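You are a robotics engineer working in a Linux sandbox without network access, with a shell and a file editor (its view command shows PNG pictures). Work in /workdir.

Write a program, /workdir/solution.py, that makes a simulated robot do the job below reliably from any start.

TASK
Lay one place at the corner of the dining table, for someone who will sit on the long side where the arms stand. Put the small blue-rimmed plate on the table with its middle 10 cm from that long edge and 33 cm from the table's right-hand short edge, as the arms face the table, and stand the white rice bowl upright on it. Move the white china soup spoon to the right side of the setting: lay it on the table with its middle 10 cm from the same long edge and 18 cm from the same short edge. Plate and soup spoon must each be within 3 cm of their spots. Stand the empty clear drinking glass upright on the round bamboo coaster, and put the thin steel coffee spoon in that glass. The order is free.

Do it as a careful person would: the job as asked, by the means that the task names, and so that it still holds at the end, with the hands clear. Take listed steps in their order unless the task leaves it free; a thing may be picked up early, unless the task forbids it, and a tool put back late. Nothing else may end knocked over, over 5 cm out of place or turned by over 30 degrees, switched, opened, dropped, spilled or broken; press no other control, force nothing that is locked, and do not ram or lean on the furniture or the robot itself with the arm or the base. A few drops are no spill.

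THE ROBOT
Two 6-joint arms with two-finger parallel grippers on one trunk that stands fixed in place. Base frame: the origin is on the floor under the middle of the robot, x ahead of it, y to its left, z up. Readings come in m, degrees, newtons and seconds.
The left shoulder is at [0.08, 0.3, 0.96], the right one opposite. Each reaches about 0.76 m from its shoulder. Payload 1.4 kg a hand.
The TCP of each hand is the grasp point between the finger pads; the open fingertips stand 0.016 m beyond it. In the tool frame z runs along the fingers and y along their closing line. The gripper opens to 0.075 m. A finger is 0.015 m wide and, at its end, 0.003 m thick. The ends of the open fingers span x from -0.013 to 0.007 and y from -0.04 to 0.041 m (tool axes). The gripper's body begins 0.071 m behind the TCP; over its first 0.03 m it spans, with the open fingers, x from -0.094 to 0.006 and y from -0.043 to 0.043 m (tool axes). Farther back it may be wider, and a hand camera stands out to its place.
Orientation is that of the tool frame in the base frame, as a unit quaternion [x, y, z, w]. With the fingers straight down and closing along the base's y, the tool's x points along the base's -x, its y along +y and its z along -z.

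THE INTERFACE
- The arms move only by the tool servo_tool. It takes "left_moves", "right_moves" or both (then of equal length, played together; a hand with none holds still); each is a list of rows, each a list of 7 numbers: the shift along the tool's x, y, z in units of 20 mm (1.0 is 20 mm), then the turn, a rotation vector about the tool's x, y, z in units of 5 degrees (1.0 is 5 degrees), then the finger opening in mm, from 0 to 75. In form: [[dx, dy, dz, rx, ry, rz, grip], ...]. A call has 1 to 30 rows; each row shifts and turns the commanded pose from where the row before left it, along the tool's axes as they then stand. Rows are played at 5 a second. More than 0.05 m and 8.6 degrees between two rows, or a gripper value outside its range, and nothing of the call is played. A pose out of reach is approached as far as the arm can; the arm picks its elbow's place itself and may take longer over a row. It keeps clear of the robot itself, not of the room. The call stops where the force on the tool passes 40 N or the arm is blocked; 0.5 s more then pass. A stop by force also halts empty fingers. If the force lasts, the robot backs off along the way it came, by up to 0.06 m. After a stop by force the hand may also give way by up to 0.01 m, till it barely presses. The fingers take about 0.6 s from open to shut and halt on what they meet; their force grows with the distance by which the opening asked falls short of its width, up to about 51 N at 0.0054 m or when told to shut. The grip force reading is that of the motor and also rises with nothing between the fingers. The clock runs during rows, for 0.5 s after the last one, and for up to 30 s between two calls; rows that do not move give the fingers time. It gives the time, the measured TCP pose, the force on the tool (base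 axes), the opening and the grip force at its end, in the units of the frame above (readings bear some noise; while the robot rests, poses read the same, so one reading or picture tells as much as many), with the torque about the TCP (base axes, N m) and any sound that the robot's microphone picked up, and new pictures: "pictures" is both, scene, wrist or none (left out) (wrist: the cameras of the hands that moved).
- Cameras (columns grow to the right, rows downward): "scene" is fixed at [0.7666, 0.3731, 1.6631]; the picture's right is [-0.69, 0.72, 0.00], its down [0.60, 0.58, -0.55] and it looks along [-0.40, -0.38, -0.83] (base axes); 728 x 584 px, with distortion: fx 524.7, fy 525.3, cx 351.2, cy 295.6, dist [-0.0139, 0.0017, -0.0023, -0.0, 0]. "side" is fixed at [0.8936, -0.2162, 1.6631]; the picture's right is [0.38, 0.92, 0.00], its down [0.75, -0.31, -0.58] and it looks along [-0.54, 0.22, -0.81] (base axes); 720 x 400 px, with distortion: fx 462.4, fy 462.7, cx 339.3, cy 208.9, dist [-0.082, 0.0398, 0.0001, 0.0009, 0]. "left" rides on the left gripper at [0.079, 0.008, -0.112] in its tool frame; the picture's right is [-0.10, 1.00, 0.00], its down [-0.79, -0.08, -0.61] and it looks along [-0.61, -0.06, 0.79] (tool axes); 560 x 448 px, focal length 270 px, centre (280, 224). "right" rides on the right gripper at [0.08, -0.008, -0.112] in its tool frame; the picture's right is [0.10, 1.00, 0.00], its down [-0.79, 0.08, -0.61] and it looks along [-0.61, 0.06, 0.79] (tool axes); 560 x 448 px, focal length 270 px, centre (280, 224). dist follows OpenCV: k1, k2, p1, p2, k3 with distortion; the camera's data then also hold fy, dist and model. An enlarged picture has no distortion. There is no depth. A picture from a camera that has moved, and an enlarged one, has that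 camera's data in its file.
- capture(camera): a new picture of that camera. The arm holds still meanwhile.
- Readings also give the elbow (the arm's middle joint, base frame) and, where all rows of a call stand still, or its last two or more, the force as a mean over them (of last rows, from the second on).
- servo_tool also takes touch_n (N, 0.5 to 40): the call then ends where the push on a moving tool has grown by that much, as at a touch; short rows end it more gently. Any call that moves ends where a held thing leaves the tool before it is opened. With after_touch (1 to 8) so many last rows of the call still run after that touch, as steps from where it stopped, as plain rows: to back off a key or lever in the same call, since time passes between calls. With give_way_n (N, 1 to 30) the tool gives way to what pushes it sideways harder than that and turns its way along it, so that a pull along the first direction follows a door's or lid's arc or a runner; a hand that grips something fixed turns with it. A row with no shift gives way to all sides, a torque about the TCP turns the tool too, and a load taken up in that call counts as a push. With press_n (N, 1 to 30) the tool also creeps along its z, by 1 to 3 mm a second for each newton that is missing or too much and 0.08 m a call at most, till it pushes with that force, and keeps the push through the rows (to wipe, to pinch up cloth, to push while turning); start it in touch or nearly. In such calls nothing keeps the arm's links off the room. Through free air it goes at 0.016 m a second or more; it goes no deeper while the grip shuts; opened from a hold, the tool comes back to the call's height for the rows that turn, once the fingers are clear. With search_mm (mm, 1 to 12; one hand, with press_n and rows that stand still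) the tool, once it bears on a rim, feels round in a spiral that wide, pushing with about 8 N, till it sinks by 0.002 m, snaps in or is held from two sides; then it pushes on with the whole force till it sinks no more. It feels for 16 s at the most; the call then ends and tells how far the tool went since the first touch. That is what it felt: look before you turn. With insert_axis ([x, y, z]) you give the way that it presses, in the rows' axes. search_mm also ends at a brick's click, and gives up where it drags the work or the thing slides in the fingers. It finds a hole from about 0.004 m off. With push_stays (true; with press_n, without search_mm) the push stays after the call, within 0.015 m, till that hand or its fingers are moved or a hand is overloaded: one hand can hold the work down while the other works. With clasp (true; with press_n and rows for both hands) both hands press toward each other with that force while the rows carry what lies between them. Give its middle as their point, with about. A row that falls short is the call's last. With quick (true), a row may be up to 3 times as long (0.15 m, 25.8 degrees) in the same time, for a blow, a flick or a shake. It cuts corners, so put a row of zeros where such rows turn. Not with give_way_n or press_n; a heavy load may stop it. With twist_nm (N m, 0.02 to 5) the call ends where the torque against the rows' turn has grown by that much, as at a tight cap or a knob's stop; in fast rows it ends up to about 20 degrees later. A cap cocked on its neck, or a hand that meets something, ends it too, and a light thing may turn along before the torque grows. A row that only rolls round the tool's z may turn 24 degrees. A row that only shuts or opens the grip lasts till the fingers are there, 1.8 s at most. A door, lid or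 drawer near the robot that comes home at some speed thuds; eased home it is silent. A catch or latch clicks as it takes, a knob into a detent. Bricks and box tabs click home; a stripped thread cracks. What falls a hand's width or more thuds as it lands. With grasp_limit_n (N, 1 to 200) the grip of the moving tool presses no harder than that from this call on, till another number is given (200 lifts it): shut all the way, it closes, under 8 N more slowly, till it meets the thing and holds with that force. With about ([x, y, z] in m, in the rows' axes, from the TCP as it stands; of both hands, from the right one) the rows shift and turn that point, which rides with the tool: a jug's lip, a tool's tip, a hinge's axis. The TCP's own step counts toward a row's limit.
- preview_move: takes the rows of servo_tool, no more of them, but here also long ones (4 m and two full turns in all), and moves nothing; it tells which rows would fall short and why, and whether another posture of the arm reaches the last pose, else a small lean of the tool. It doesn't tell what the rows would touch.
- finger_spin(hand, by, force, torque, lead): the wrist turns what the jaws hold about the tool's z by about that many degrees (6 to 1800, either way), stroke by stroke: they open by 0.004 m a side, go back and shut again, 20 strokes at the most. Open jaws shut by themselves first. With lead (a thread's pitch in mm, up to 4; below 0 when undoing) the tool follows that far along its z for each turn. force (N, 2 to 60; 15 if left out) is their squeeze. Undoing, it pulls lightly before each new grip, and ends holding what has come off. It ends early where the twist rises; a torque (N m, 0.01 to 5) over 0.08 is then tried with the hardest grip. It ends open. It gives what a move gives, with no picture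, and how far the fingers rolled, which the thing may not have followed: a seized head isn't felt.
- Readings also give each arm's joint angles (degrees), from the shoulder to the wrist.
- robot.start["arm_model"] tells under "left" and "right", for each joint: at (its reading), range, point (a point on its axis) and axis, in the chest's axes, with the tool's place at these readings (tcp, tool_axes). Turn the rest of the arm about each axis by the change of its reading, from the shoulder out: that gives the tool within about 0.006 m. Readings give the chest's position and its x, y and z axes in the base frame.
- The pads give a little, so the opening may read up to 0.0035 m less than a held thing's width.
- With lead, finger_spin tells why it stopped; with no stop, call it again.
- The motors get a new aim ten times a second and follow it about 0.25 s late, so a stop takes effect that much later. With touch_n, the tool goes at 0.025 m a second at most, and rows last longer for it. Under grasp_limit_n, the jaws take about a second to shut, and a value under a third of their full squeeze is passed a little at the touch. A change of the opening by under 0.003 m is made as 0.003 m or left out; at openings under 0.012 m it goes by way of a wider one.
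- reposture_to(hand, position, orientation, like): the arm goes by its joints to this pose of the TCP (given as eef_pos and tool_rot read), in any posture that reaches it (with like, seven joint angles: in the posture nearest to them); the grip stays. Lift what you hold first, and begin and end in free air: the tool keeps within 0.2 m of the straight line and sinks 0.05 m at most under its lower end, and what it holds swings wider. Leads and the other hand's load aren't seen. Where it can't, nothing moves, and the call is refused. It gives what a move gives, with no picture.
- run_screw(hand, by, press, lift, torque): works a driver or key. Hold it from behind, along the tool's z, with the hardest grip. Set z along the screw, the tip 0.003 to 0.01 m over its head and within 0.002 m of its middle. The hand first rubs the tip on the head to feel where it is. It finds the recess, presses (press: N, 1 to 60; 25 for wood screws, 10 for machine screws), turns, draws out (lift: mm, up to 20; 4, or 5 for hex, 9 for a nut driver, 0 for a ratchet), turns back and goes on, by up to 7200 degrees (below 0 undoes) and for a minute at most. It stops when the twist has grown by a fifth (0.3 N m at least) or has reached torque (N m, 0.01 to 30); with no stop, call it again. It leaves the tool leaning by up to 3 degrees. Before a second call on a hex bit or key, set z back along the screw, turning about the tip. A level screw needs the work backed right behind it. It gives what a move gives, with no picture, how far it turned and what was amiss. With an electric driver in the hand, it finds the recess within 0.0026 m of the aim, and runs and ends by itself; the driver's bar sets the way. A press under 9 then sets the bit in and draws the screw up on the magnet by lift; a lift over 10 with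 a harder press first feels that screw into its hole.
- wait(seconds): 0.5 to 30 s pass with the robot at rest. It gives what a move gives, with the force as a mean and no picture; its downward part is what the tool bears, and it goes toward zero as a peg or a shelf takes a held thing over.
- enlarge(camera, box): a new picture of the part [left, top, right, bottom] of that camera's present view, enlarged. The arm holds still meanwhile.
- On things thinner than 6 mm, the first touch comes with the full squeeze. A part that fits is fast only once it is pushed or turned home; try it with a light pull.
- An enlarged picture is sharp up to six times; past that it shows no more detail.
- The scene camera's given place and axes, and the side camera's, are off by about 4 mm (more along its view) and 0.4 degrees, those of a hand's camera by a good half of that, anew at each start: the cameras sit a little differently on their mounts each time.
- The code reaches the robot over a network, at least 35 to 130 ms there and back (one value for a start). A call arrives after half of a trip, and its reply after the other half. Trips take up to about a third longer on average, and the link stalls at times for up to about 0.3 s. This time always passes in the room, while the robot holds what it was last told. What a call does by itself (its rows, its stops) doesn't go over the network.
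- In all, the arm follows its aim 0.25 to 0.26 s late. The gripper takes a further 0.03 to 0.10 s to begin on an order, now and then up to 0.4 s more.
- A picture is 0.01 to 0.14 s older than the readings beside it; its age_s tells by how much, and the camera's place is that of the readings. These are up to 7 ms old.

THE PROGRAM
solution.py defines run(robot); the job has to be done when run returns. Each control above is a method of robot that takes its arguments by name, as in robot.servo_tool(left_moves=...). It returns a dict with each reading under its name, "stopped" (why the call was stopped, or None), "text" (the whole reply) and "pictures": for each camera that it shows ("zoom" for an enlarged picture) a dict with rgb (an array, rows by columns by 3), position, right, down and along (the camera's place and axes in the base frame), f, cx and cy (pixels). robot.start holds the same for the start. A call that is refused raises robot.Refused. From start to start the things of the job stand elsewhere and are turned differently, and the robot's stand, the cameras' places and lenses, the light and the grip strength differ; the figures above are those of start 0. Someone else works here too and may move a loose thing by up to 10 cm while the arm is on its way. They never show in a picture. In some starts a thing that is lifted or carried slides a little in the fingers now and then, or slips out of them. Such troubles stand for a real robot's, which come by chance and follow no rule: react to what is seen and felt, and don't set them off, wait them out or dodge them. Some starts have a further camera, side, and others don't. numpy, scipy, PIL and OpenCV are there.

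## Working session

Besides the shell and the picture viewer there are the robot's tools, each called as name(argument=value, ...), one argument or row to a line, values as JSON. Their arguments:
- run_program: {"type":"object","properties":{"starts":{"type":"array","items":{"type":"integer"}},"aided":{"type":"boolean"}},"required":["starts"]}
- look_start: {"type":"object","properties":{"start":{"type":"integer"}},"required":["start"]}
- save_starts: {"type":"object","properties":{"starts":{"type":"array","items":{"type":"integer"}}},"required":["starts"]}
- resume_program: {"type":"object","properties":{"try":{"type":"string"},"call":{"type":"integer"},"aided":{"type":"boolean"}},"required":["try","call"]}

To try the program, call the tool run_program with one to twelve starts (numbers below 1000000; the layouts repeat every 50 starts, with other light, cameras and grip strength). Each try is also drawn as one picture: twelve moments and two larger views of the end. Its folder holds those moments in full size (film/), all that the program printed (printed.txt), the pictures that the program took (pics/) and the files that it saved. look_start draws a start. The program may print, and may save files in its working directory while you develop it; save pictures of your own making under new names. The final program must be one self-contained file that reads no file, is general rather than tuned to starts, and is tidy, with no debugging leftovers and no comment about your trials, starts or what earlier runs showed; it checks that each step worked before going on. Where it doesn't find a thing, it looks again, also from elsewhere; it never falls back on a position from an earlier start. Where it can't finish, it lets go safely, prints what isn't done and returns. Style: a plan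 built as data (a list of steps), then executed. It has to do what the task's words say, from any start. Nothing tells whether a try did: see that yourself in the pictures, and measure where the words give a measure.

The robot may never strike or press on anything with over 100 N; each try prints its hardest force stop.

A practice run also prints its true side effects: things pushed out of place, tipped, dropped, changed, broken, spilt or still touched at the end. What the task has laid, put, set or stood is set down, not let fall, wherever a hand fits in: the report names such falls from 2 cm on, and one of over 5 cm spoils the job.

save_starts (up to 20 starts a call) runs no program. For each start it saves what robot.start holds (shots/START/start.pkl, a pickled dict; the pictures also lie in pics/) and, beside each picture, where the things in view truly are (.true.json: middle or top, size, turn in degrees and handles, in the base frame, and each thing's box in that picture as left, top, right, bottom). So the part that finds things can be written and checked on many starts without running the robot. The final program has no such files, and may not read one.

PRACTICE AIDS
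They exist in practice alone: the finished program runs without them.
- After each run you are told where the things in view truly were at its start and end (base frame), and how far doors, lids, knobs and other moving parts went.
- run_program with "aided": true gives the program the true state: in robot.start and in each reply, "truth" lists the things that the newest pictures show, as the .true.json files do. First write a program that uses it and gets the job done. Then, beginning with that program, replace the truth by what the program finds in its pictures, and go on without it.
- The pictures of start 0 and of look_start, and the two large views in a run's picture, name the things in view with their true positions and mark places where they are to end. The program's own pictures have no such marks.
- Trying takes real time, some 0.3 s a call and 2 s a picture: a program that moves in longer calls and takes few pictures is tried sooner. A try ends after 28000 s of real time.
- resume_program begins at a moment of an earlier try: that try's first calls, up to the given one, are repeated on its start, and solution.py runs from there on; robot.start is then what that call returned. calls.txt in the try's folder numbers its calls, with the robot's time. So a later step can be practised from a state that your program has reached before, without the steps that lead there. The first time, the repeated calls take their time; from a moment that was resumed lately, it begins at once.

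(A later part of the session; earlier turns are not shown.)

run_program(
  starts=[3020,3022,3023,3024,3025,3027,3028,3029,3030,3031,3032,3033],
  aided=true,
)

```text
start 3020: the program ran to its end; ended at 281 s after 232 calls; force stops 0; side effects: none; picture: runs/036_start3020/film.png
truly, at the start (base frame, m): small plate middle [0.519, 0.149, 0.771], turned -179.0 degrees; dining table top [0.495, 0.62, 0.76], turned 0.0 degrees; child rice bowl middle [0.599, -0.236, 0.788], turned 3.0 degrees; china spoon middle [0.379, 0.186, 0.769], turned 90.0 degrees; juice glass middle [0.444, -0.258, 0.803], turned 45.0 degrees; bamboo coaster middle [0.6, -0.02, 0.763], turned 0.0 degrees; coffee spoon middle [0.463, -0.089, 0.765], turned 24.0 degrees; mangosteen middle [0.71, -0.29, 0.782], turned 0.0 degrees; guava middle [0.71, -0.18, 0.793], turned 0.0 degrees; filled dough ball middle [0.715, 0.17, 0.78], turned 0.0 degrees; stone mortar middle [0.75, 0.33, 0.796], turned 0.0 degrees; tea cup middle [0.685, -0.04, 0.783], turned 80.0 degrees; tea cup middle [0.685, 0.03, 0.783], turned 0.0 degrees; table gas stove knob middle [0.735, 0.548, 0.808], turned to 0.0 degrees (shut 0.0, open 150.0); gas lock lever middle [0.766, 0.534, 0.853], turned to 90.0 degrees (shut 0.0, open 90.0)
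truly, at the end (base frame, m): small plate middle [0.464, -0.053, 0.771], turned 156.0 degrees; dining table top [0.495, 0.62, 0.76], turned 0.0 degrees; child rice bowl middle [0.465, -0.048, 0.796], turned 34.0 degrees; china spoon middle [0.461, -0.198, 0.769], turned 0.0 degrees; juice glass middle [0.6, -0.021, 0.809], turned 80.0 degrees; bamboo coaster middle [0.6, -0.02, 0.763], turned 0.0 degrees; coffee spoon middle [0.613, -0.033, 0.834], turned 151.0 degrees
truly, parts that move: table gas stove knob turns from 0 (shut) to 150 (open) degrees: 0 at the start, 0 to 0 on the way, 0 at the end; gas lock lever turns from 0 (shut) to 90 (open) degrees: 90 at the start, 90 to 90 on the way, 90 at the end; scale needle turns from 0 (shut) to 360 (open) degrees: 0.2 at the start, 0.2 to 0.2 on the way, 0.2 at the end; scale pan slides from -2 (shut) to 22 (open) mm: 0 at the start, 0 to 0 on the way, 0 at the end
[147] the plate is no longer in its place
[232] The place is laid.

start 3022: the program ran to its end; ended at 259 s after 214 calls; force stops 0; side effects: none; picture: runs/036_start3022/film.png
truly, at the start (base frame, m): small plate middle [0.565, 0.294, 0.771], turned -90.0 degrees; dining table top [0.495, 0.72, 0.76], turned 0.0 degrees; child rice bowl middle [0.577, -0.107, 0.788], turned 11.0 degrees; china spoon middle [0.421, 0.057, 0.769], turned 90.0 degrees; juice glass middle [0.592, -0.231, 0.803], turned -19.0 degrees; bamboo coaster middle [0.6, 0.08, 0.763], turned 0.0 degrees; coffee spoon middle [0.478, -0.035, 0.765], turned -92.0 degrees; filled dough ball middle [0.715, 0.27, 0.78], turned 0.0 degrees; mangosteen middle [0.71, -0.19, 0.782], turned 0.0 degrees; tea cup middle [0.685, 0.13, 0.783], turned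 0.0 degrees; stone mortar middle [0.75, 0.43, 0.796], turned 0.0 degrees; tea cup middle [0.685, 0.06, 0.783], turned 80.0 degrees; guava middle [0.71, -0.08, 0.793], turned 0.0 degrees; tea cup middle [0.753, 0.13, 0.783], turned 40.0 degrees; tea cup middle [0.753, 0.06, 0.783], turned 120.0 degrees
truly, at the end (base frame, m): small plate middle [0.462, 0.053, 0.771], turned -78.0 degrees; dining table top [0.495, 0.72, 0.76], turned 0.0 degrees; child rice bowl middle [0.467, 0.053, 0.796], turned 28.0 degrees; china spoon middle [0.459, -0.1, 0.769], turned 24.0 degrees; juice glass middle [0.598, 0.079, 0.809], turned 5.0 degrees; bamboo coaster middle [0.6, 0.08, 0.763], turned 0.0 degrees; coffee spoon middle [0.609, 0.091, 0.835], turned -132.0 degrees
truly, parts that move: scale needle turns from 0 (shut) to 360 (open) degrees: 0.2 at the start, 0.2 to 0.2 on the way, 0.2 at the end; scale pan slides from -2 (shut) to 22 (open) mm: 0 at the start, 0 to 0 on the way, 0 at the end
[214] The place is laid.

start 3023: the program ran to its end; ended at 303 s after 238 calls; force stops 0; side effects: none; picture: runs/036_start3023/film.png
truly, at the start (base frame, m): small plate middle [0.52, 0.22, 0.771], turned 0.0 degrees; dining table top [0.445, 0.67, 0.76], turned 0.0 degrees; child rice bowl middle [0.528, -0.158, 0.788], turned 180.0 degrees; china spoon middle [0.39, 0.191, 0.769], turned 90.0 degrees; juice glass middle [0.546, -0.281, 0.803], turned 161.0 degrees; bamboo coaster middle [0.55, 0.03, 0.763], turned 0.0 degrees; coffee spoon middle [0.407, 0.037, 0.765], turned 1.0 degrees; mangosteen middle [0.66, -0.24, 0.782], turned 0.0 degrees; filled dough ball middle [0.665, 0.22, 0.78], turned 0.0 degrees; guava middle [0.66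, -0.13, 0.793], turned 0.0 degrees; stone mortar middle [0.7, 0.38, 0.796], turned 0.0 degrees; tea cup middle [0.635, 0.08, 0.783], turned 0.0 degrees; tea cup middle [0.635, 0.01, 0.783], turned 80.0 degrees; tea cup middle [0.703, 0.08, 0.783], turned 40.0 degrees; scale needle middle [0.791, -0.15, 0.872], turned to 0.2 degrees (shut 0.0, open 360.0); table gas stove knob middle [0.685, 0.598, 0.808], turned to 0.0 degrees (shut 0.0, open 150.0)
truly, at the end (base frame, m): small plate middle [0.408, 0.0, 0.771], turned -43.0 degrees; dining table top [0.445, 0.67, 0.76], turned 0.0 degrees; child rice bowl middle [0.405, 0.0, 0.796], turned -156.0 degrees; china spoon middle [0.408, -0.149, 0.769], turned 6.0 degrees; juice glass middle [0.551, 0.03, 0.809], turned 125.0 degrees; bamboo coaster middle [0.55, 0.03, 0.763], turned 0.0 degrees; coffee spoon middle [0.565, 0.041, 0.835], turned -136.0 degrees
truly, parts that move: scale needle turns from 0 (shut) to 360 (open) degrees: 0.2 at the start, 0.2 to 0.2 on the way, 0.2 at the end; table gas stove knob turns from 0 (shut) to 150 (open) degrees: 0 at the start, 0 to 0 on the way, 0 at the end; scale pan slides from -2 (shut) to 22 (open) mm: 0 at the start, 0 to 0 on the way, 0 at the end
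[22] the glass is no longer in its place
[238] The place is laid.

start 3024: the program ran to its end; ended at 278 s after 224 calls; force stops 0; side effects: none; picture: runs/036_start3024/film.png
truly, at the start (base frame, m): small plate middle [0.57, 0.27, 0.771], turned 0.0 degrees; dining table top [0.495, 0.72, 0.76], turned 0.0 degrees; child rice bowl middle [0.575, -0.169, 0.788], turned -100.0 degrees; china spoon middle [0.384, 0.275, 0.769], turned 90.0 degrees; juice glass middle [0.411, -0.229, 0.803], turned 153.0 degrees; bamboo coaster middle [0.6, 0.08, 0.763], turned 0.0 degrees; coffee spoon middle [0.403, -0.018, 0.765], turned -114.0 degrees; filled dough ball middle [0.715, 0.27, 0.78], turned 0.0 degrees; mangosteen middle [0.71, -0.19, 0.782], turned 0.0 degrees; tea cup middle [0.685, 0.13, 0.783], turned 0.0 degrees; stone mortar middle [0.75, 0.43, 0.796], turned 0.0 degrees; tea cup middle [0.685, 0.06, 0.783], turned 80.0 degrees; guava middle [0.71, -0.08, 0.793], turned 0.0 degrees; tea cup middle [0.753, 0.13, 0.783], turned 40.0 degrees; tea cup middle [0.753, 0.06, 0.783], turned 120.0 degrees
truly, at the end (base frame, m): small plate middle [0.462, 0.051, 0.771], turned -35.0 degrees; dining table top [0.495, 0.72, 0.76], turned 0.0 degrees; child rice bowl middle [0.466, 0.047, 0.796], turned -80.0 degrees; china spoon middle [0.46, -0.099, 0.769], turned 0.0 degrees; juice glass middle [0.599, 0.08, 0.809], turned 171.0 degrees; bamboo coaster middle [0.6, 0.08, 0.763], turned 0.0 degrees; coffee spoon middle [0.618, 0.081, 0.835], turned 166.0 degrees
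truly, parts that move: scale needle turns from 0 (shut) to 360 (open) degrees: 0.2 at the start, 0.2 to 0.2 on the way, 0.2 at the end; scale pan slides from -2 (shut) to 22 (open) mm: 0 at the start, 0 to 0 on the way, 0 at the end
[22] the glass is no longer in its place
[224] The place is laid.

start 3025: the program ran to its end; ended at 293 s after 238 calls; force stops 0; side effects: none; picture: runs/036_start3025/film.png
truly, at the start (base frame, m): small plate middle [0.539, 0.198, 0.771], turned -88.0 degrees; child rice bowl middle [0.58, -0.186, 0.788], turned 162.0 degrees; china spoon middle [0.416, 0.092, 0.769], turned 90.0 degrees; juice glass middle [0.441, -0.248, 0.803], turned -81.0 degrees; bamboo coaster middle [0.6, 0.03, 0.763], turned 0.0 degrees; coffee spoon middle [0.448, -0.011, 0.765], turned -7.0 degrees; mangosteen middle [0.71, -0.24, 0.782], turned 0.0 degrees; filled dough ball middle [0.715, 0.22, 0.78], turned 0.0 degrees; guava middle [0.71, -0.13, 0.793], turned 0.0 degrees; stone mortar middle [0.75, 0.38, 0.796], turned 0.0 degrees; tea cup middle [0.685, 0.08, 0.783], turned 0.0 degrees; tea cup middle [0.685, 0.01, 0.783], turned 80.0 degrees; tea cup middle [0.753, 0.08, 0.783], turned 40.0 degrees
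truly, at the end (base frame, m): small plate middle [0.458, 0.002, 0.771], turned -111.0 degrees; child rice bowl middle [0.456, 0.004, 0.796], turned -167.0 degrees; china spoon middle [0.459, -0.15, 0.769], turned 0.0 degrees; juice glass middle [0.6, 0.026, 0.809], turned -51.0 degrees; bamboo coaster middle [0.6, 0.03, 0.763], turned 0.0 degrees; coffee spoon middle [0.618, 0.024, 0.835], turned 166.0 degrees
truly, parts that move: scale needle turns from 0 (shut) to 360 (open) degrees: 0.2 at the start, 0.2 to 0.2 on the way, 0.2 at the end; scale pan slides from -2 (shut) to 22 (open) mm: 0 at the start, 0 to 0 on the way, 0 at the end
[238] The place is laid.

start 3027: the program ran to its end; ended at 313 s after 253 calls; force stops 0; side effects: none; picture: runs/036_start3027/film.png
truly, at the start (base frame, m): small plate middle [0.62, 0.17, 0.771], turned 0.0 degrees; dining table top [0.545, 0.62, 0.76], turned 0.0 degrees; child rice bowl middle [0.653, -0.243, 0.788], turned -177.0 degrees; china spoon middle [0.475, 0.175, 0.769], turned 90.0 degrees; juice glass middle [0.514, -0.268, 0.803], turned -62.0 degrees; bamboo coaster middle [0.65, -0.02, 0.763], turned 0.0 degrees; coffee spoon middle [0.517, -0.118, 0.765], turned -64.0 degrees; mangosteen middle [0.76, -0.29, 0.782], turned 0.0 degrees; guava middle [0.76, -0.18, 0.793], turned 0.0 degrees; filled dough ball middle [0.765, 0.17, 0.78], turned 0.0 degrees; stone mortar middle [0.8, 0.33, 0.796], turned 0.0 degrees; tea cup middle [0.735, -0.04, 0.783], turned 80.0 degrees; tea cup middle [0.735, 0.03, 0.783], turned 0.0 degrees
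truly, at the end (base frame, m): small plate middle [0.509, -0.049, 0.771], turned -18.0 degrees; dining table top [0.545, 0.62, 0.76], turned 0.0 degrees; child rice bowl middle [0.51, -0.053, 0.796], turned -162.0 degrees; china spoon middle [0.515, -0.199, 0.769], turned -1.0 degrees; juice glass middle [0.651, -0.019, 0.809], turned -43.0 degrees; bamboo coaster middle [0.65, -0.02, 0.763], turned 0.0 degrees; coffee spoon middle [0.664, -0.009, 0.835], turned -151.0 degrees
truly, parts that move: scale needle turns from 0 (shut) to 360 (open) degrees: 0.2 at the start, 0.2 to 0.2 on the way, 0.2 at the end; scale pan slides from -2 (shut) to 22 (open) mm: 0 at the start, 0 to 0 on the way, 0 at the end; table gas stove knob turns from 0 (shut) to 150 (open) degrees: 0 at the start, 0 to 0 on the way, 0 at the end; gas lock lever turns from 0 (shut) to 90 (open) degrees: 90 at the start, 90 to 90 on the way, 90 at the end
[168] the plate is no longer in its place
[253] The place is laid.

start 3028: the program ran to its end; ended at 250 s after 205 calls; force stops 0; side effects: none; picture: runs/036_start3028/film.png
truly, at the start (base frame, m): small plate middle [0.57, 0.27, 0.771], turned 0.0 degrees; child rice bowl middle [0.59, -0.15, 0.788], turned -75.0 degrees; china spoon middle [0.485, 0.082, 0.769], turned 90.0 degrees; juice glass middle [0.399, -0.197, 0.803], turned -57.0 degrees; bamboo coaster middle [0.6, 0.08, 0.763], turned 0.0 degrees; coffee spoon middle [0.412, 0.035, 0.765], turned 88.0 degrees; filled dough ball middle [0.715, 0.27, 0.78], turned 0.0 degrees; mangosteen middle [0.71, -0.19, 0.782], turned 0.0 degrees; tea cup middle [0.685, 0.13, 0.783], turned 0.0 degrees; tea cup middle [0.685, 0.06, 0.783], turned 80.0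 degrees; stone mortar middle [0.75, 0.43, 0.796], turned 0.0 degrees; guava middle [0.71, -0.08, 0.793], turned 0.0 degrees; tea cup middle [0.753, 0.13, 0.783], turned 40.0 degrees; tea cup middle [0.753, 0.06, 0.783], turned 120.0 degrees
truly, at the end (base frame, m): small plate middle [0.458, 0.053, 0.771], turned -35.0 degrees; child rice bowl middle [0.458, 0.056, 0.796], turned -42.0 degrees; china spoon middle [0.459, -0.099, 0.769], turned 1.0 degrees; juice glass middle [0.599, 0.081, 0.809], turned -18.0 degrees; bamboo coaster middle [0.6, 0.08, 0.763], turned 0.0 degrees; coffee spoon middle [0.615, 0.076, 0.835], turned 163.0 degrees
truly, parts that move: scale needle turns from 0 (shut) to 360 (open) degrees: 0.2 at the start, 0.2 to 0.2 on the way, 0.2 at the end; scale pan slides from -2 (shut) to 22 (open) mm: 0 at the start, 0 to 0 on the way, 0 at the end
[205] The place is laid.

start 3029: the program ran to its end; ended at 348 s after 263 calls; force stops 0; side effects: none; picture: runs/036_start3029/film.png
truly, at the start (base frame, m): small plate middle [0.585, 0.286, 0.771], turned 91.0 degrees; dining table top [0.495, 0.67, 0.76], turned 0.0 degrees; child rice bowl middle [0.578, -0.165, 0.788], turned 5.0 degrees; china spoon middle [0.383, 0.245, 0.769], turned 90.0 degrees; juice glass middle [0.399, -0.197, 0.803], turned 104.0 degrees; bamboo coaster middle [0.6, 0.03, 0.763], turned 0.0 degrees; coffee spoon middle [0.417, -0.052, 0.765], turned 86.0 degrees; mangosteen middle [0.71, -0.24, 0.782], turned 0.0 degrees; filled dough ball middle [0.715, 0.22, 0.78], turned 0.0 degrees; guava middle [0.71, -0.13, 0.793], turned 0.0 degrees; stone mortar middle [0.75, 0.38, 0.796], turned 0.0 degrees; tea cup middle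 [0.685, 0.08, 0.783], turned 0.0 degrees; tea cup middle [0.685, 0.01, 0.783], turned 80.0 degrees; tea cup middle [0.753, 0.08, 0.783], turned 40.0 degrees
truly, at the end (base frame, m): small plate middle [0.461, 0.0, 0.771], turned 48.0 degrees; dining table top [0.495, 0.67, 0.76], turned 0.0 degrees; child rice bowl middle [0.461, 0.005, 0.796], turned 29.0 degrees; china spoon middle [0.458, -0.15, 0.769], turned 17.0 degrees; juice glass middle [0.593, 0.031, 0.809], turned 134.0 degrees; bamboo coaster middle [0.6, 0.03, 0.763], turned 0.0 degrees; coffee spoon middle [0.61, 0.024, 0.835], turned 153.0 degrees
truly, parts that move: scale needle turns from 0 (shut) to 360 (open) degrees: 0.2 at the start, 0.2 to 0.2 on the way, 0.2 at the end; scale pan slides from -2 (shut) to 22 (open) mm: 0 at the start, 0 to 0 on the way, 0 at the end; table gas stove knob turns from 0 (shut) to 150 (open) degrees: 0 at the start, 0 to 0 on the way, 0 at the end; gas lock lever turns from 0 (shut) to 90 (open) degrees: 90 at the start, 90 to 90 on the way, 90 at the end
[79] the left arm has fallen short
[263] The place is laid.

start 3030: the program ran to its end; ended at 265 s after 206 calls; force stops 0; side effects: none; picture: runs/036_start3030/film.png
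truly, at the start (base frame, m): small plate middle [0.52, 0.22, 0.771], turned 0.0 degrees; dining table top [0.445, 0.67, 0.76], turned 0.0 degrees; child rice bowl middle [0.549, -0.159, 0.788], turned 4.0 degrees; china spoon middle [0.349, 0.141, 0.769], turned 90.0 degrees; juice glass middle [0.42, -0.271, 0.803], turned -71.0 degrees; bamboo coaster middle [0.55, 0.03, 0.763], turned 0.0 degrees; coffee spoon middle [0.399, -0.045, 0.765], turned -131.0 degrees; mangosteen middle [0.66, -0.24, 0.782], turned 0.0 degrees; filled dough ball middle [0.665, 0.22, 0.78], turned 0.0 degrees; guava middle [0.66, -0.13, 0.793], turned 0.0 degrees; stone mortar middle [0.7, 0.38, 0.796], turned 0.0 degrees; tea cup middle [0.635, 0.08, 0.783], turned 0.0 degrees; tea cup middle [0.635, 0.01, 0.783], turned 80.0 degrees; tea cup middle [0.703, 0.08, 0.783], turned 40.0 degrees; scale needle middle [0.791, -0.15, 0.872], turned to 0.2 degrees (shut 0.0, open 360.0); table gas stove knob middle [0.685, 0.598, 0.808], turned to 0.0 degrees (shut 0.0, open 150.0)
truly, at the end (base frame, m): small plate middle [0.415, -0.004, 0.771], turned -41.0 degrees; dining table top [0.445, 0.67, 0.76], turned 0.0 degrees; child rice bowl middle [0.418, -0.002, 0.796], turned 26.0 degrees; china spoon middle [0.41, -0.148, 0.769], turned 0.0 degrees; juice glass middle [0.552, 0.03, 0.809], turned -39.0 degrees; bamboo coaster middle [0.55, 0.03, 0.763], turned 0.0 degrees; coffee spoon middle [0.569, 0.032, 0.835], turned 176.0 degrees
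truly, parts that move: scale needle turns from 0 (shut) to 360 (open) degrees: 0.2 at the start, 0.2 to 0.2 on the way, 0.2 at the end; table gas stove knob turns from 0 (shut) to 150 (open) degrees: 0 at the start, 0 to 0 on the way, 0 at the end; scale pan slides from -2 (shut) to 22 (open) mm: 0 at the start, 0 to 0 on the way, 0 at the end
[206] The place is laid.

start 3031: the program ran to its end; ended at 400 s after 298 calls; force stops 0; side effects: none; picture: runs/036_start3031/film.png
truly, at the start (base frame, m): small plate middle [0.614, 0.257, 0.771], turned -91.0 degrees; dining table top [0.545, 0.67, 0.76], turned 0.0 degrees; child rice bowl middle [0.632, -0.232, 0.788], turned 179.0 degrees; china spoon middle [0.509, 0.039, 0.769], turned 90.0 degrees; juice glass middle [0.474, -0.299, 0.803], turned 90.0 degrees; bamboo coaster middle [0.65, 0.03, 0.763], turned 0.0 degrees; coffee spoon middle [0.464, -0.122, 0.764], turned 0.0 degrees; mangosteen middle [0.76, -0.24, 0.782], turned 0.0 degrees; filled dough ball middle [0.765, 0.22, 0.78], turned 0.0 degrees; guava middle [0.76, -0.13, 0.793], turned 0.0 degrees; tea cup middle [0.735, 0.08, 0.783], turned 0.0 degrees; stone mortar middle [0.8, 0.38, 0.796], turned 0.0 degrees
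truly, at the end (base frame, m): small plate middle [0.512, 0.001, 0.771], turned -121.0 degrees; dining table top [0.545, 0.67, 0.76], turned 0.0 degrees; child rice bowl middle [0.513, -0.002, 0.796], turned -160.0 degrees; china spoon middle [0.514, -0.15, 0.769], turned -1.0 degrees; juice glass middle [0.648, 0.029, 0.809], turned 117.0 degrees; bamboo coaster middle [0.65, 0.03, 0.763], turned 0.0 degrees; coffee spoon middle [0.663, 0.038, 0.834], turned -151.0 degrees
truly, parts that move: scale needle turns from 0 (shut) to 360 (open) degrees: 0.2 at the start, 0.2 to 0.2 on the way, 0.2 at the end; scale pan slides from -2 (shut) to 22 (open) mm: 0 at the start, 0 to 0 on the way, 0 at the end; table gas stove knob turns from 0 (shut) to 150 (open) degrees: 0 at the start, 0 to 0 on the way, 0 at the end
[66] the coffee spoon is no longer in its place
[95] stopped in row 8 (right hand): the held thing left the tool; the commanded pose is now the measured one
[298] The place is laid.

start 3032: the program ran to its end; ended at 293 s after 243 calls; force stops 0; side effects: none; picture: runs/036_start3032/film.png
truly, at the start (base frame, m): small plate middle [0.526, 0.246, 0.771], turned -179.0 degrees; dining table top [0.495, 0.72, 0.76], turned 0.0 degrees; child rice bowl middle [0.588, -0.15, 0.788], turned -107.0 degrees; china spoon middle [0.401, 0.291, 0.769], turned 90.0 degrees; juice glass middle [0.444, -0.162, 0.803], turned 42.0 degrees; bamboo coaster middle [0.6, 0.08, 0.763], turned 0.0 degrees; coffee spoon middle [0.396, 0.029, 0.765], turned -100.0 degrees; filled dough ball middle [0.715, 0.27, 0.78], turned 0.0 degrees; mangosteen middle [0.71, -0.19, 0.782], turned 0.0 degrees; tea cup middle [0.685, 0.13, 0.783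], turned 0.0 degrees; stone mortar middle [0.75, 0.43, 0.796], turned 0.0 degrees; tea cup middle [0.685, 0.06, 0.783], turned 80.0 degrees; guava middle [0.71, -0.08, 0.793], turned 0.0 degrees; tea cup middle [0.753, 0.13, 0.783], turned 40.0 degrees; tea cup middle [0.753, 0.06, 0.783], turned 120.0 degrees
truly, at the end (base frame, m): small plate middle [0.461, 0.05, 0.771], turned 156.0 degrees; dining table top [0.495, 0.72, 0.76], turned 0.0 degrees; child rice bowl middle [0.465, 0.046, 0.796], turned -84.0 degrees; china spoon middle [0.46, -0.099, 0.769], turned -12.0 degrees; juice glass middle [0.599, 0.081, 0.809], turned 66.0 degrees; bamboo coaster middle [0.6, 0.08, 0.763], turned 0.0 degrees; coffee spoon middle [0.615, 0.087, 0.835], turned -149.0 degrees
truly, parts that move: scale needle turns from 0 (shut) to 360 (open) degrees: 0.2 at the start, 0.2 to 0.2 on the way, 0.2 at the end; scale pan slides from -2 (shut) to 22 (open) mm: 0 at the start, 0 to 0 on the way, 0 at the end
[23] the glass is no longer in its place
[243] The place is laid.

start 3033: the program ran to its end; ended at 257 s after 205 calls; force stops 0; side effects: none; picture: runs/036_start3033/film.png
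truly, at the start (base frame, m): small plate middle [0.57, 0.17, 0.771], turned 0.0 degrees; child rice bowl middle [0.572, -0.25, 0.788], turned 84.0 degrees; china spoon middle [0.458, 0.197, 0.769], turned 90.0 degrees; juice glass middle [0.453, -0.257, 0.803], turned 166.0 degrees; bamboo coaster middle [0.6, -0.02, 0.763], turned 0.0 degrees; coffee spoon middle [0.418, -0.083, 0.765], turned -34.0 degrees; mangosteen middle [0.71, -0.29, 0.782], turned 0.0 degrees; guava middle [0.71, -0.18, 0.793], turned 0.0 degrees; filled dough ball middle [0.715, 0.17, 0.78], turned 0.0 degrees; stone mortar middle [0.75, 0.33, 0.796], turned 0.0 degrees; tea cup middle [0.685, -0.04, 0.783], turned 80.0 degrees; tea cup middle [0.685, 0.03, 0.783], turned 0.0 degrees; gas lock lever middle [0.766, 0.534, 0.853], turned to 90.0 degrees (shut 0.0, open 90.0)
truly, at the end (base frame, m): small plate middle [0.462, -0.05, 0.771], turned -29.0 degrees; child rice bowl middle [0.464, -0.052, 0.796], turned 107.0 degrees; china spoon middle [0.464, -0.199, 0.769], turned 0.0 degrees; juice glass middle [0.594, -0.021, 0.809], turned -169.0 degrees; bamboo coaster middle [0.6, -0.02, 0.763], turned 0.0 degrees; coffee spoon middle [0.611, -0.014, 0.834], turned -150.0 degrees
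truly, parts that move: gas lock lever turns from 0 (shut) to 90 (open) degrees: 90 at the start, 90 to 90 on the way, 90 at the end; scale needle turns from 0 (shut) to 360 (open) degrees: 0.2 at the start, 0.2 to 0.2 on the way, 0.2 at the end; scale pan slides from -2 (shut) to 22 (open) mm: 0 at the start, 0 to 0 on the way, 0 at the end
[205] The place is laid.
```

```bash
cd /workdir; rm -rf /tmp/parts_036; cp -r parts /tmp/parts_036; python dev/rep.py 036 | sed 's/ n[0-9]//g; s/   */ /g; s/: the held thing.*//' | grep -v "find soup spoon None" | cut -c1-290
```

```text
036_start3020 gl l w69 in(-2 -0 -5) t0 end(0 1) | co l w6 in(-0 2 1) t78 end(13 -2) | so r w11 in(0 2 2) t0 end(-1 1) | pl l w3 in(2 -0 1) t4 end(4 -0) | bo r w2 in(2 5 -0) t3 end(4 3) lean 0.28
 [144 184.1] MOVED small plate since 143 [ 33. -57. 0.] yaw -179.0 -178.0 tilt 0
 [147 184.1] PRINT the plate is no longer in its place
036_start3022 gl r w68 in(-0 -0 -0) t1 end(-1 0) | co r w6 in(-1 0 1) t78 end(14 -1) | so r w11 in(-1 1 0) t1 end(1 0) | pl r w4 in(0 3 2) t3 end(3 -0) | bo r w8 in(1 -4 1) t3 end(2 -3) lean 0.41
036_start3023 gl r w68 in(-1 1 -1) t0 end(-1 -0) | co l w6 in(-1 1 1) t78 end(15 5) | so r w11 in(0 2 -1) t0 end(-1 1) | pl l w3 in(-4 0 4) t4 end(-3 -2) | bo r w4 in(-2 5 1) t3 end(-2 3) lean 0.32
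 [ 19 32.3] MOVED juice glass since 18 [-3. 30. 0.] yaw 161.0 161.0 tilt 0
 [ 22 32.3] PRINT the glass is no longer in its place
036_start3024 gl r w69 in(2 2 -1) t0 end(1 -1) | co l w6 in(-1 -0 0) t77 end(12 9) | so l w11 in(1 2 -1) t1 end(-0 1) | pl l w3 in(-1 2 3) t3 end(-0 2) | bo r w4 in(-1 -6 -1) t2 end(1 -6) lean 0.41
 [ 19 34.5] MOVED juice glass since 18 [58. 40. 0.] yaw 153.0 153.0 tilt 0
 [ 22 34.5] PRINT the glass is no longer in its place
036_start3025 gl l w68 in(-0 -2 -3) t0 end(3 -3) | co l w6 in(-1 -0 0) t0 end(-2 3) | co l w6 in(-1 -0 0) t78 end(14 7) | so r w11 in(-1 1 -2) t0 end(-1 -1) | pl l w4 in(-2 3 3) t3 end(-6 1) | bo r w5 in(-2 5 1) t4 end(-1 4) lean 0.30
036_start3027 gl r w67 in(-9 -3 4) t4 end(-9 -4) | gl l w68 in(-1 1 -1) t1 end(-2 0) | co r w6 in(-1 -0 1) t77 end(13 2) | so r w11 in(2 -0 2) t1 end(3 1) | pl l w3 in(-3 1 2) t3 end(-3 1) | bo r w8 in(-3 -5 -0) t2 end(1 -4) lean 0.38
 [165 213.8] MOVED small plate since 164 [-54. -32. 0.] yaw 0.0 0.0 tilt 0
 [166 213.8] MOVED small plate since 165 [-5. -3. 0.] yaw 0.0 0.0 tilt 0
 [168 213.8] PRINT the plate is no longer in its place
036_start3028 gl l w65 in(4 -1 1) t2 end(2 -0) | co l w6 in(-1 2 4) t78 end(12 2) | so r w10 in(0 3 -5) t1 end(0 2) | pl l w2 in(-3 2 3) t4 end(-7 -2) | bo r w6 in(0 -1 2) t8 end(2 3) lean 0.33
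036_start3029 gl l w68 in(-1 -0 0) t1 end(-7 0) | co l w6 in(-3 3 5) t5 end(0 0) | co l w6 in(-4 1 -1) t79 end(15 -1) | so r w11 in(-3 2 -1) t1 end(-2 -1) | pl l w4 in(0 0 2) t3 end(-3 -2) | bo r w5 in(2 4 -1) t3 end(3 4) lean 0.41
 [ 78 108.8] TRUESLIDE coffee spoon go<follow_slide<follow_slide [-3.2 0.4 10.1] w 5.8 true@78 [193. 387. 172.] yaw 79.0 tilt 89 foot 96
 [ 78 108.8] SLIDE coffee spoon [-1. -0.4 -1. ] -> [-3.2 0.4 10.1] best 0.54
 [ 79 110.3] PRINT the left arm has fallen short
 [ 83 115.8] TRUESLIDE coffee spoon go<follow_slide<follow_slide [ 0.5 1. -5. ] w 5.8 true@83 [209. 407. 177.] yaw 145.0 tilt 75 foot 102
 [ 83 115.8] SLIDE coffee spoon [-3.5 -1.3 9.2] -> [ 0.5 1. -5. ] best 0.64
 [129 180.3] TRUESLIDE coffee spoon go<follow_slide<follow_slide [-5.6 0.8 10.3] w 6.1 true@129 [178. 399. 154.] yaw 76.0 tilt 81 foot 80
 [129 180.3] SLIDE coffee spoon [-0.2 0.1 -1.9] -> [-5.6 0.8 10.3] best 0.55
 [134 187.7] TRUESLIDE coffee spoon go<follow_slide<follow_slide [ 1.1 -0.2 -3.8] w 6.1 true@134 [235. 368. 192.] yaw 160.0 tilt 78 foot 118
 [134 187.7] SLIDE coffee spoon [-5.4 1.5 11.4] -> [ 1.1 -0.2 -3.8] best 0.72
036_start3030 gl l w67 in(3 1 -1) t1 end(1 3) | co r w6 in(-0 1 -1) t77 end(11 4) | so r w11 in(-1 1 -2) t0 end(-2 1) | pl l w4 in(3 1 -1) t4 end(4 2) | bo r w6 in(1 1 1) t5 end(2 -0) lean 0.40
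036_start3031 gl r w67 in(-3 -0 -3) t1 end(2 -2) | co r w6 in(-1 -0 1) t1 end(-2 1) | co r w6 in(-2 1 1) t78 end(14 7) | so r w11 in(4 0 1) t0 end(5 1) | pl l w2 in(-2 2 1) t3 end(-3 4) | bo r w7 in(-2 -4 -1) t2 end(-2 -3) lean 0.49
 [ 66 90.9] PRINT the coffee spoon is no longer in its place
 [ 95 141.5] PRINT stopped in row 8 (right hand)
036_start3032 gl r w68 in(-2 3 -0) t1 end(-3 5) | co r w6 in(-0 -1 0) t78 end(11 -3) | so l w10 in(-1 1 -2) t1 end(1 -0) | pl l w3 in(-2 -1 2) t4 end(-0 -0) | bo r w4 in(-3 -6 2) t4 end(-0 -6) lean 0.37
 [ 20 33.2] MOVED juice glass since 19 [ 43. -66. 0.] yaw 42.0 42.0 tilt 0
 [ 23 33.2] PRINT the glass is no longer in its place
036_start3033 gl r w67 in(-2 3 1) t1 end(-4 2) | co r w6 in(-1 -0 -1) t77 end(13 -4) | so r w11 in(3 1 1) t1 end(1 -0) | pl l w3 in(-1 2 1) t4 end(1 3) | bo r w5 in(-1 -3 1) t2 end(1 0) lean 0.44
```

```bash
cd /workdir && awk -F'[][ ]+' '$2>=58 && $2<=112' runs/036_start3029/log.txt | grep -v "confirm\| look " | sed 's/   */ /g' | cut -c1-200 | head -40
```

```text
[ 58 87.9] l go<settle<take at [ 52. 246.1 33.1] miss [ -2.5 3.1 -10.5] [ 0.8 0.4 -0.3] w 25.9 F [-2.1, 2.1, 0.7]
[ 60 90.0] l go<take<take at [ 51. 244.7 14.9] miss [-3.5 1.7 1.3] [ 0.6 0.3 -0. ] w 25.9 F [-6.0, 6.8, 2.5]
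[ 61 91.2] l grip 0 w 5.8 N 52.1 at [ 52.5 243.4 15.2]
[ 62 93.5] l go<take<take at [ 55.5 243.2 42.2] miss [1. 0.3 0.5] [-0.1 -0.2 0. ] w 5.8 F [-4.0, 4.3, -1.4]
[ 65 93.5] firm coffee spoon [-1.6 -1.1 -1.3] -> [-1.2 -1. -1.1] best 1.33
[ 66 96.4] l put<run<run at [ 56.8 297.7 66.8] miss [-2. 1.3 -4.7] [-0. 0.2 -0.2] w 5.8 F [5.9, -6.6, -0.7]
[ 69 96.4] firm coffee spoon [-1.5 -0.1 0.1] -> [-1. -0.1 -0.2] best 1.14
[ 70 100.2] l put<run<run at [112.7 354.2 137. ] miss [-1.5 1.4 -4.2] [ 0.2 0.3 -0.3] w 5.8 F [1.9, -1.4, -1.3]
[ 73 100.2] firm coffee spoon [-1. -0.6 -0.9] -> [-0.9 -0.5 -0.8] best 0.85
[ 74 104.3] l put<run<run at [186.9 381.1 206.2] miss [-1.3 2.4 -3.8] [ 0.2 0.3 -0.1] w 5.8 F [-3.1, 1.2, 1.1]
[ 78 108.8] TRUESLIDE coffee spoon go<follow_slide<follow_slide [-3.2 0.4 10.1] w 5.8 true@78 [193. 387. 172.] yaw 79.0 tilt 89 foot 96
[ 78 108.8] l go<follow_slide<follow_slide at [180.8 383.2 205.7] miss [-1.7 1.3 -2.7] [0.1 0.2 0. ] w 5.8 F [-0.5, -0.8, 3.1]
[ 78 108.8] SLIDE coffee spoon [-1. -0.4 -1. ] -> [-3.2 0.4 10.1] best 0.54
[ 79 110.3] PRINT the left arm has fallen short
[ 83 115.8] TRUESLIDE coffee spoon go<follow_slide<follow_slide [ 0.5 1. -5. ] w 5.8 true@83 [209. 407. 177.] yaw 145.0 tilt 75 foot 102
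[ 83 115.8] l go<follow_slide<follow_slide at [207.2 404.2 213.1] miss [-0.6 1.8 -3.7] [-0.6 0.1 0.4] w 5.8 F [-3.7, 2.6, -0.1]
[ 83 115.8] SLIDE coffee spoon [-3.5 -1.3 9.2] -> [ 0.5 1. -5. ] best 0.64
[ 84 119.0] l put<put_aside<free_hand at [171.6 372.4 169.8] miss [ 0.6 3.2 -0.8] [-0.6 0.1 0.5] w 5.8 F [-1.8, 1.4, 0.7]
[ 87 119.0] firm coffee spoon [ 0.8 3.1 -4.4] -> [ 0.9 2.9 -4.3] best 0.60
[ 88 124.4] l put<put_aside<free_hand at [100.9 302.7 86. ] miss [ 1. 2.7 -1. ] [-0.5 -0.1 0.4] w 5.8 F [-6.3, 6.6, -0.7]
[ 91 124.4] firm coffee spoon [ 0.7 3.9 -4.6] -> [ 1.3 3.5 -4.8] best 0.93
[ 92 127.8] l put<put_aside<free_hand at [ 68.8 269. 49. ] miss [2.1 1.8 1.1] [-0.4 -0. 0.4] w 5.8 F [-8.0, 7.2, 0.2]
[ 95 127.8] firm coffee spoon [ 1.6 2.7 -5.6] -> [ 1.7 2.2 -5.8] best 0.86
[ 96 130.0] l go<settle<put at [ 66.8 267.8 49.4] miss [ 0.1 -0. 1.6] [-0.2 0.1 0.2] w 5.8 F [1.8, -0.6, 0.0]
[ 97 131.9] l go<set_down<put at [ 66.5 266.7 22.6] miss [-0.2 -1.1 1.8] [-0. 0.2 -0.1] w 5.8 F [0.8, -0.1, 2.3]
[ 98 133.3] l press<set_down<put at [ 64.8 268.4 15.6] miss [ 3. -1.8 2.5] [-0.3 -0.9 -0.1] w 5.8 F [2.1, -1.3, 2.3]
[ 98 133.3] sank 7.1
[ 99 134.6] l press<set_down<put at [ 65.2 268.6 15.2] miss [ 5.1 -3.3 9. ] [-1. -1.3 0.2] w 5.8 F [6.1, -5.9, 4.2]
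[ 99 134.6] sank 0.5
[101 137.7] l grip 0.026 w 25.8 N 0.0 at [ 65.8 270.5 17.2]
[102 140.2] l go<let_go<set_down at [ 70.4 273.3 61.9] miss [ 4. 3.1 -0.3] [-0.1 -0.1 0.6] w 25.8 F [4.2, -5.5, -0.8]
[103 141.9] l go<park<free_hand at [ 96.6 254.5 114.1] miss [ 26.1 -18.8 4.1] [-5.3 -5.4 0.2] w 25.8 F [-11.7, 9.8, -5.9]
[104 147.9] l travel<park<free_hand at [-51.3 733.2 256.9] miss [ 0.3 2.9 -2.1] [-0.5 0.3 0.5] w 74.7 F [-1.5, -0.6, -0.3]
[106 147.9] PLAN coffee spoon left cost 0.3 direct q [ 50.5 62.1 54.6 59. 88. -83.6] -> [ 27.8 38.6 111.1 -51.5 93.1 7.6]
[107 151.8] l grip 0.026 w 26.2 N 0.0 at [-51.6 733.6 257.1]
[108 157.7] l travel<take<take at [ 64.7 268.4 63.5] miss [0.8 1. 2.5] [-0.7 0.2 0.4] w 26.2 F [-7.2, 6.9, -1.3]
[112 160.0] l go<take<take at [ 65.9 267. 45.2] miss [ 2.2 -0.1 2.2] [-0.6 -0. 0.6] w 26.2 F [-0.9, 2.5, 0.6]
```

```bash
cd /workdir && ls && wc -l parts/* && ls runs 2>/dev/null | tail -5
```

```text
dev
log.txt
parts
pics
runs
shots
solution.py
start0
view
  126 parts/1_base.py
  165 parts/2_view.py
  225 parts/3_things.py
   85 parts/4_linkage.py
   58 parts/5_hand.py
  183 parts/6_arm.py
  131 parts/7_scene.py
  238 parts/8_planner.py
  264 parts/9_job.py
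 1475 total
036_start3029
036_start3030
036_start3031
036_start3032
036_start3033
```

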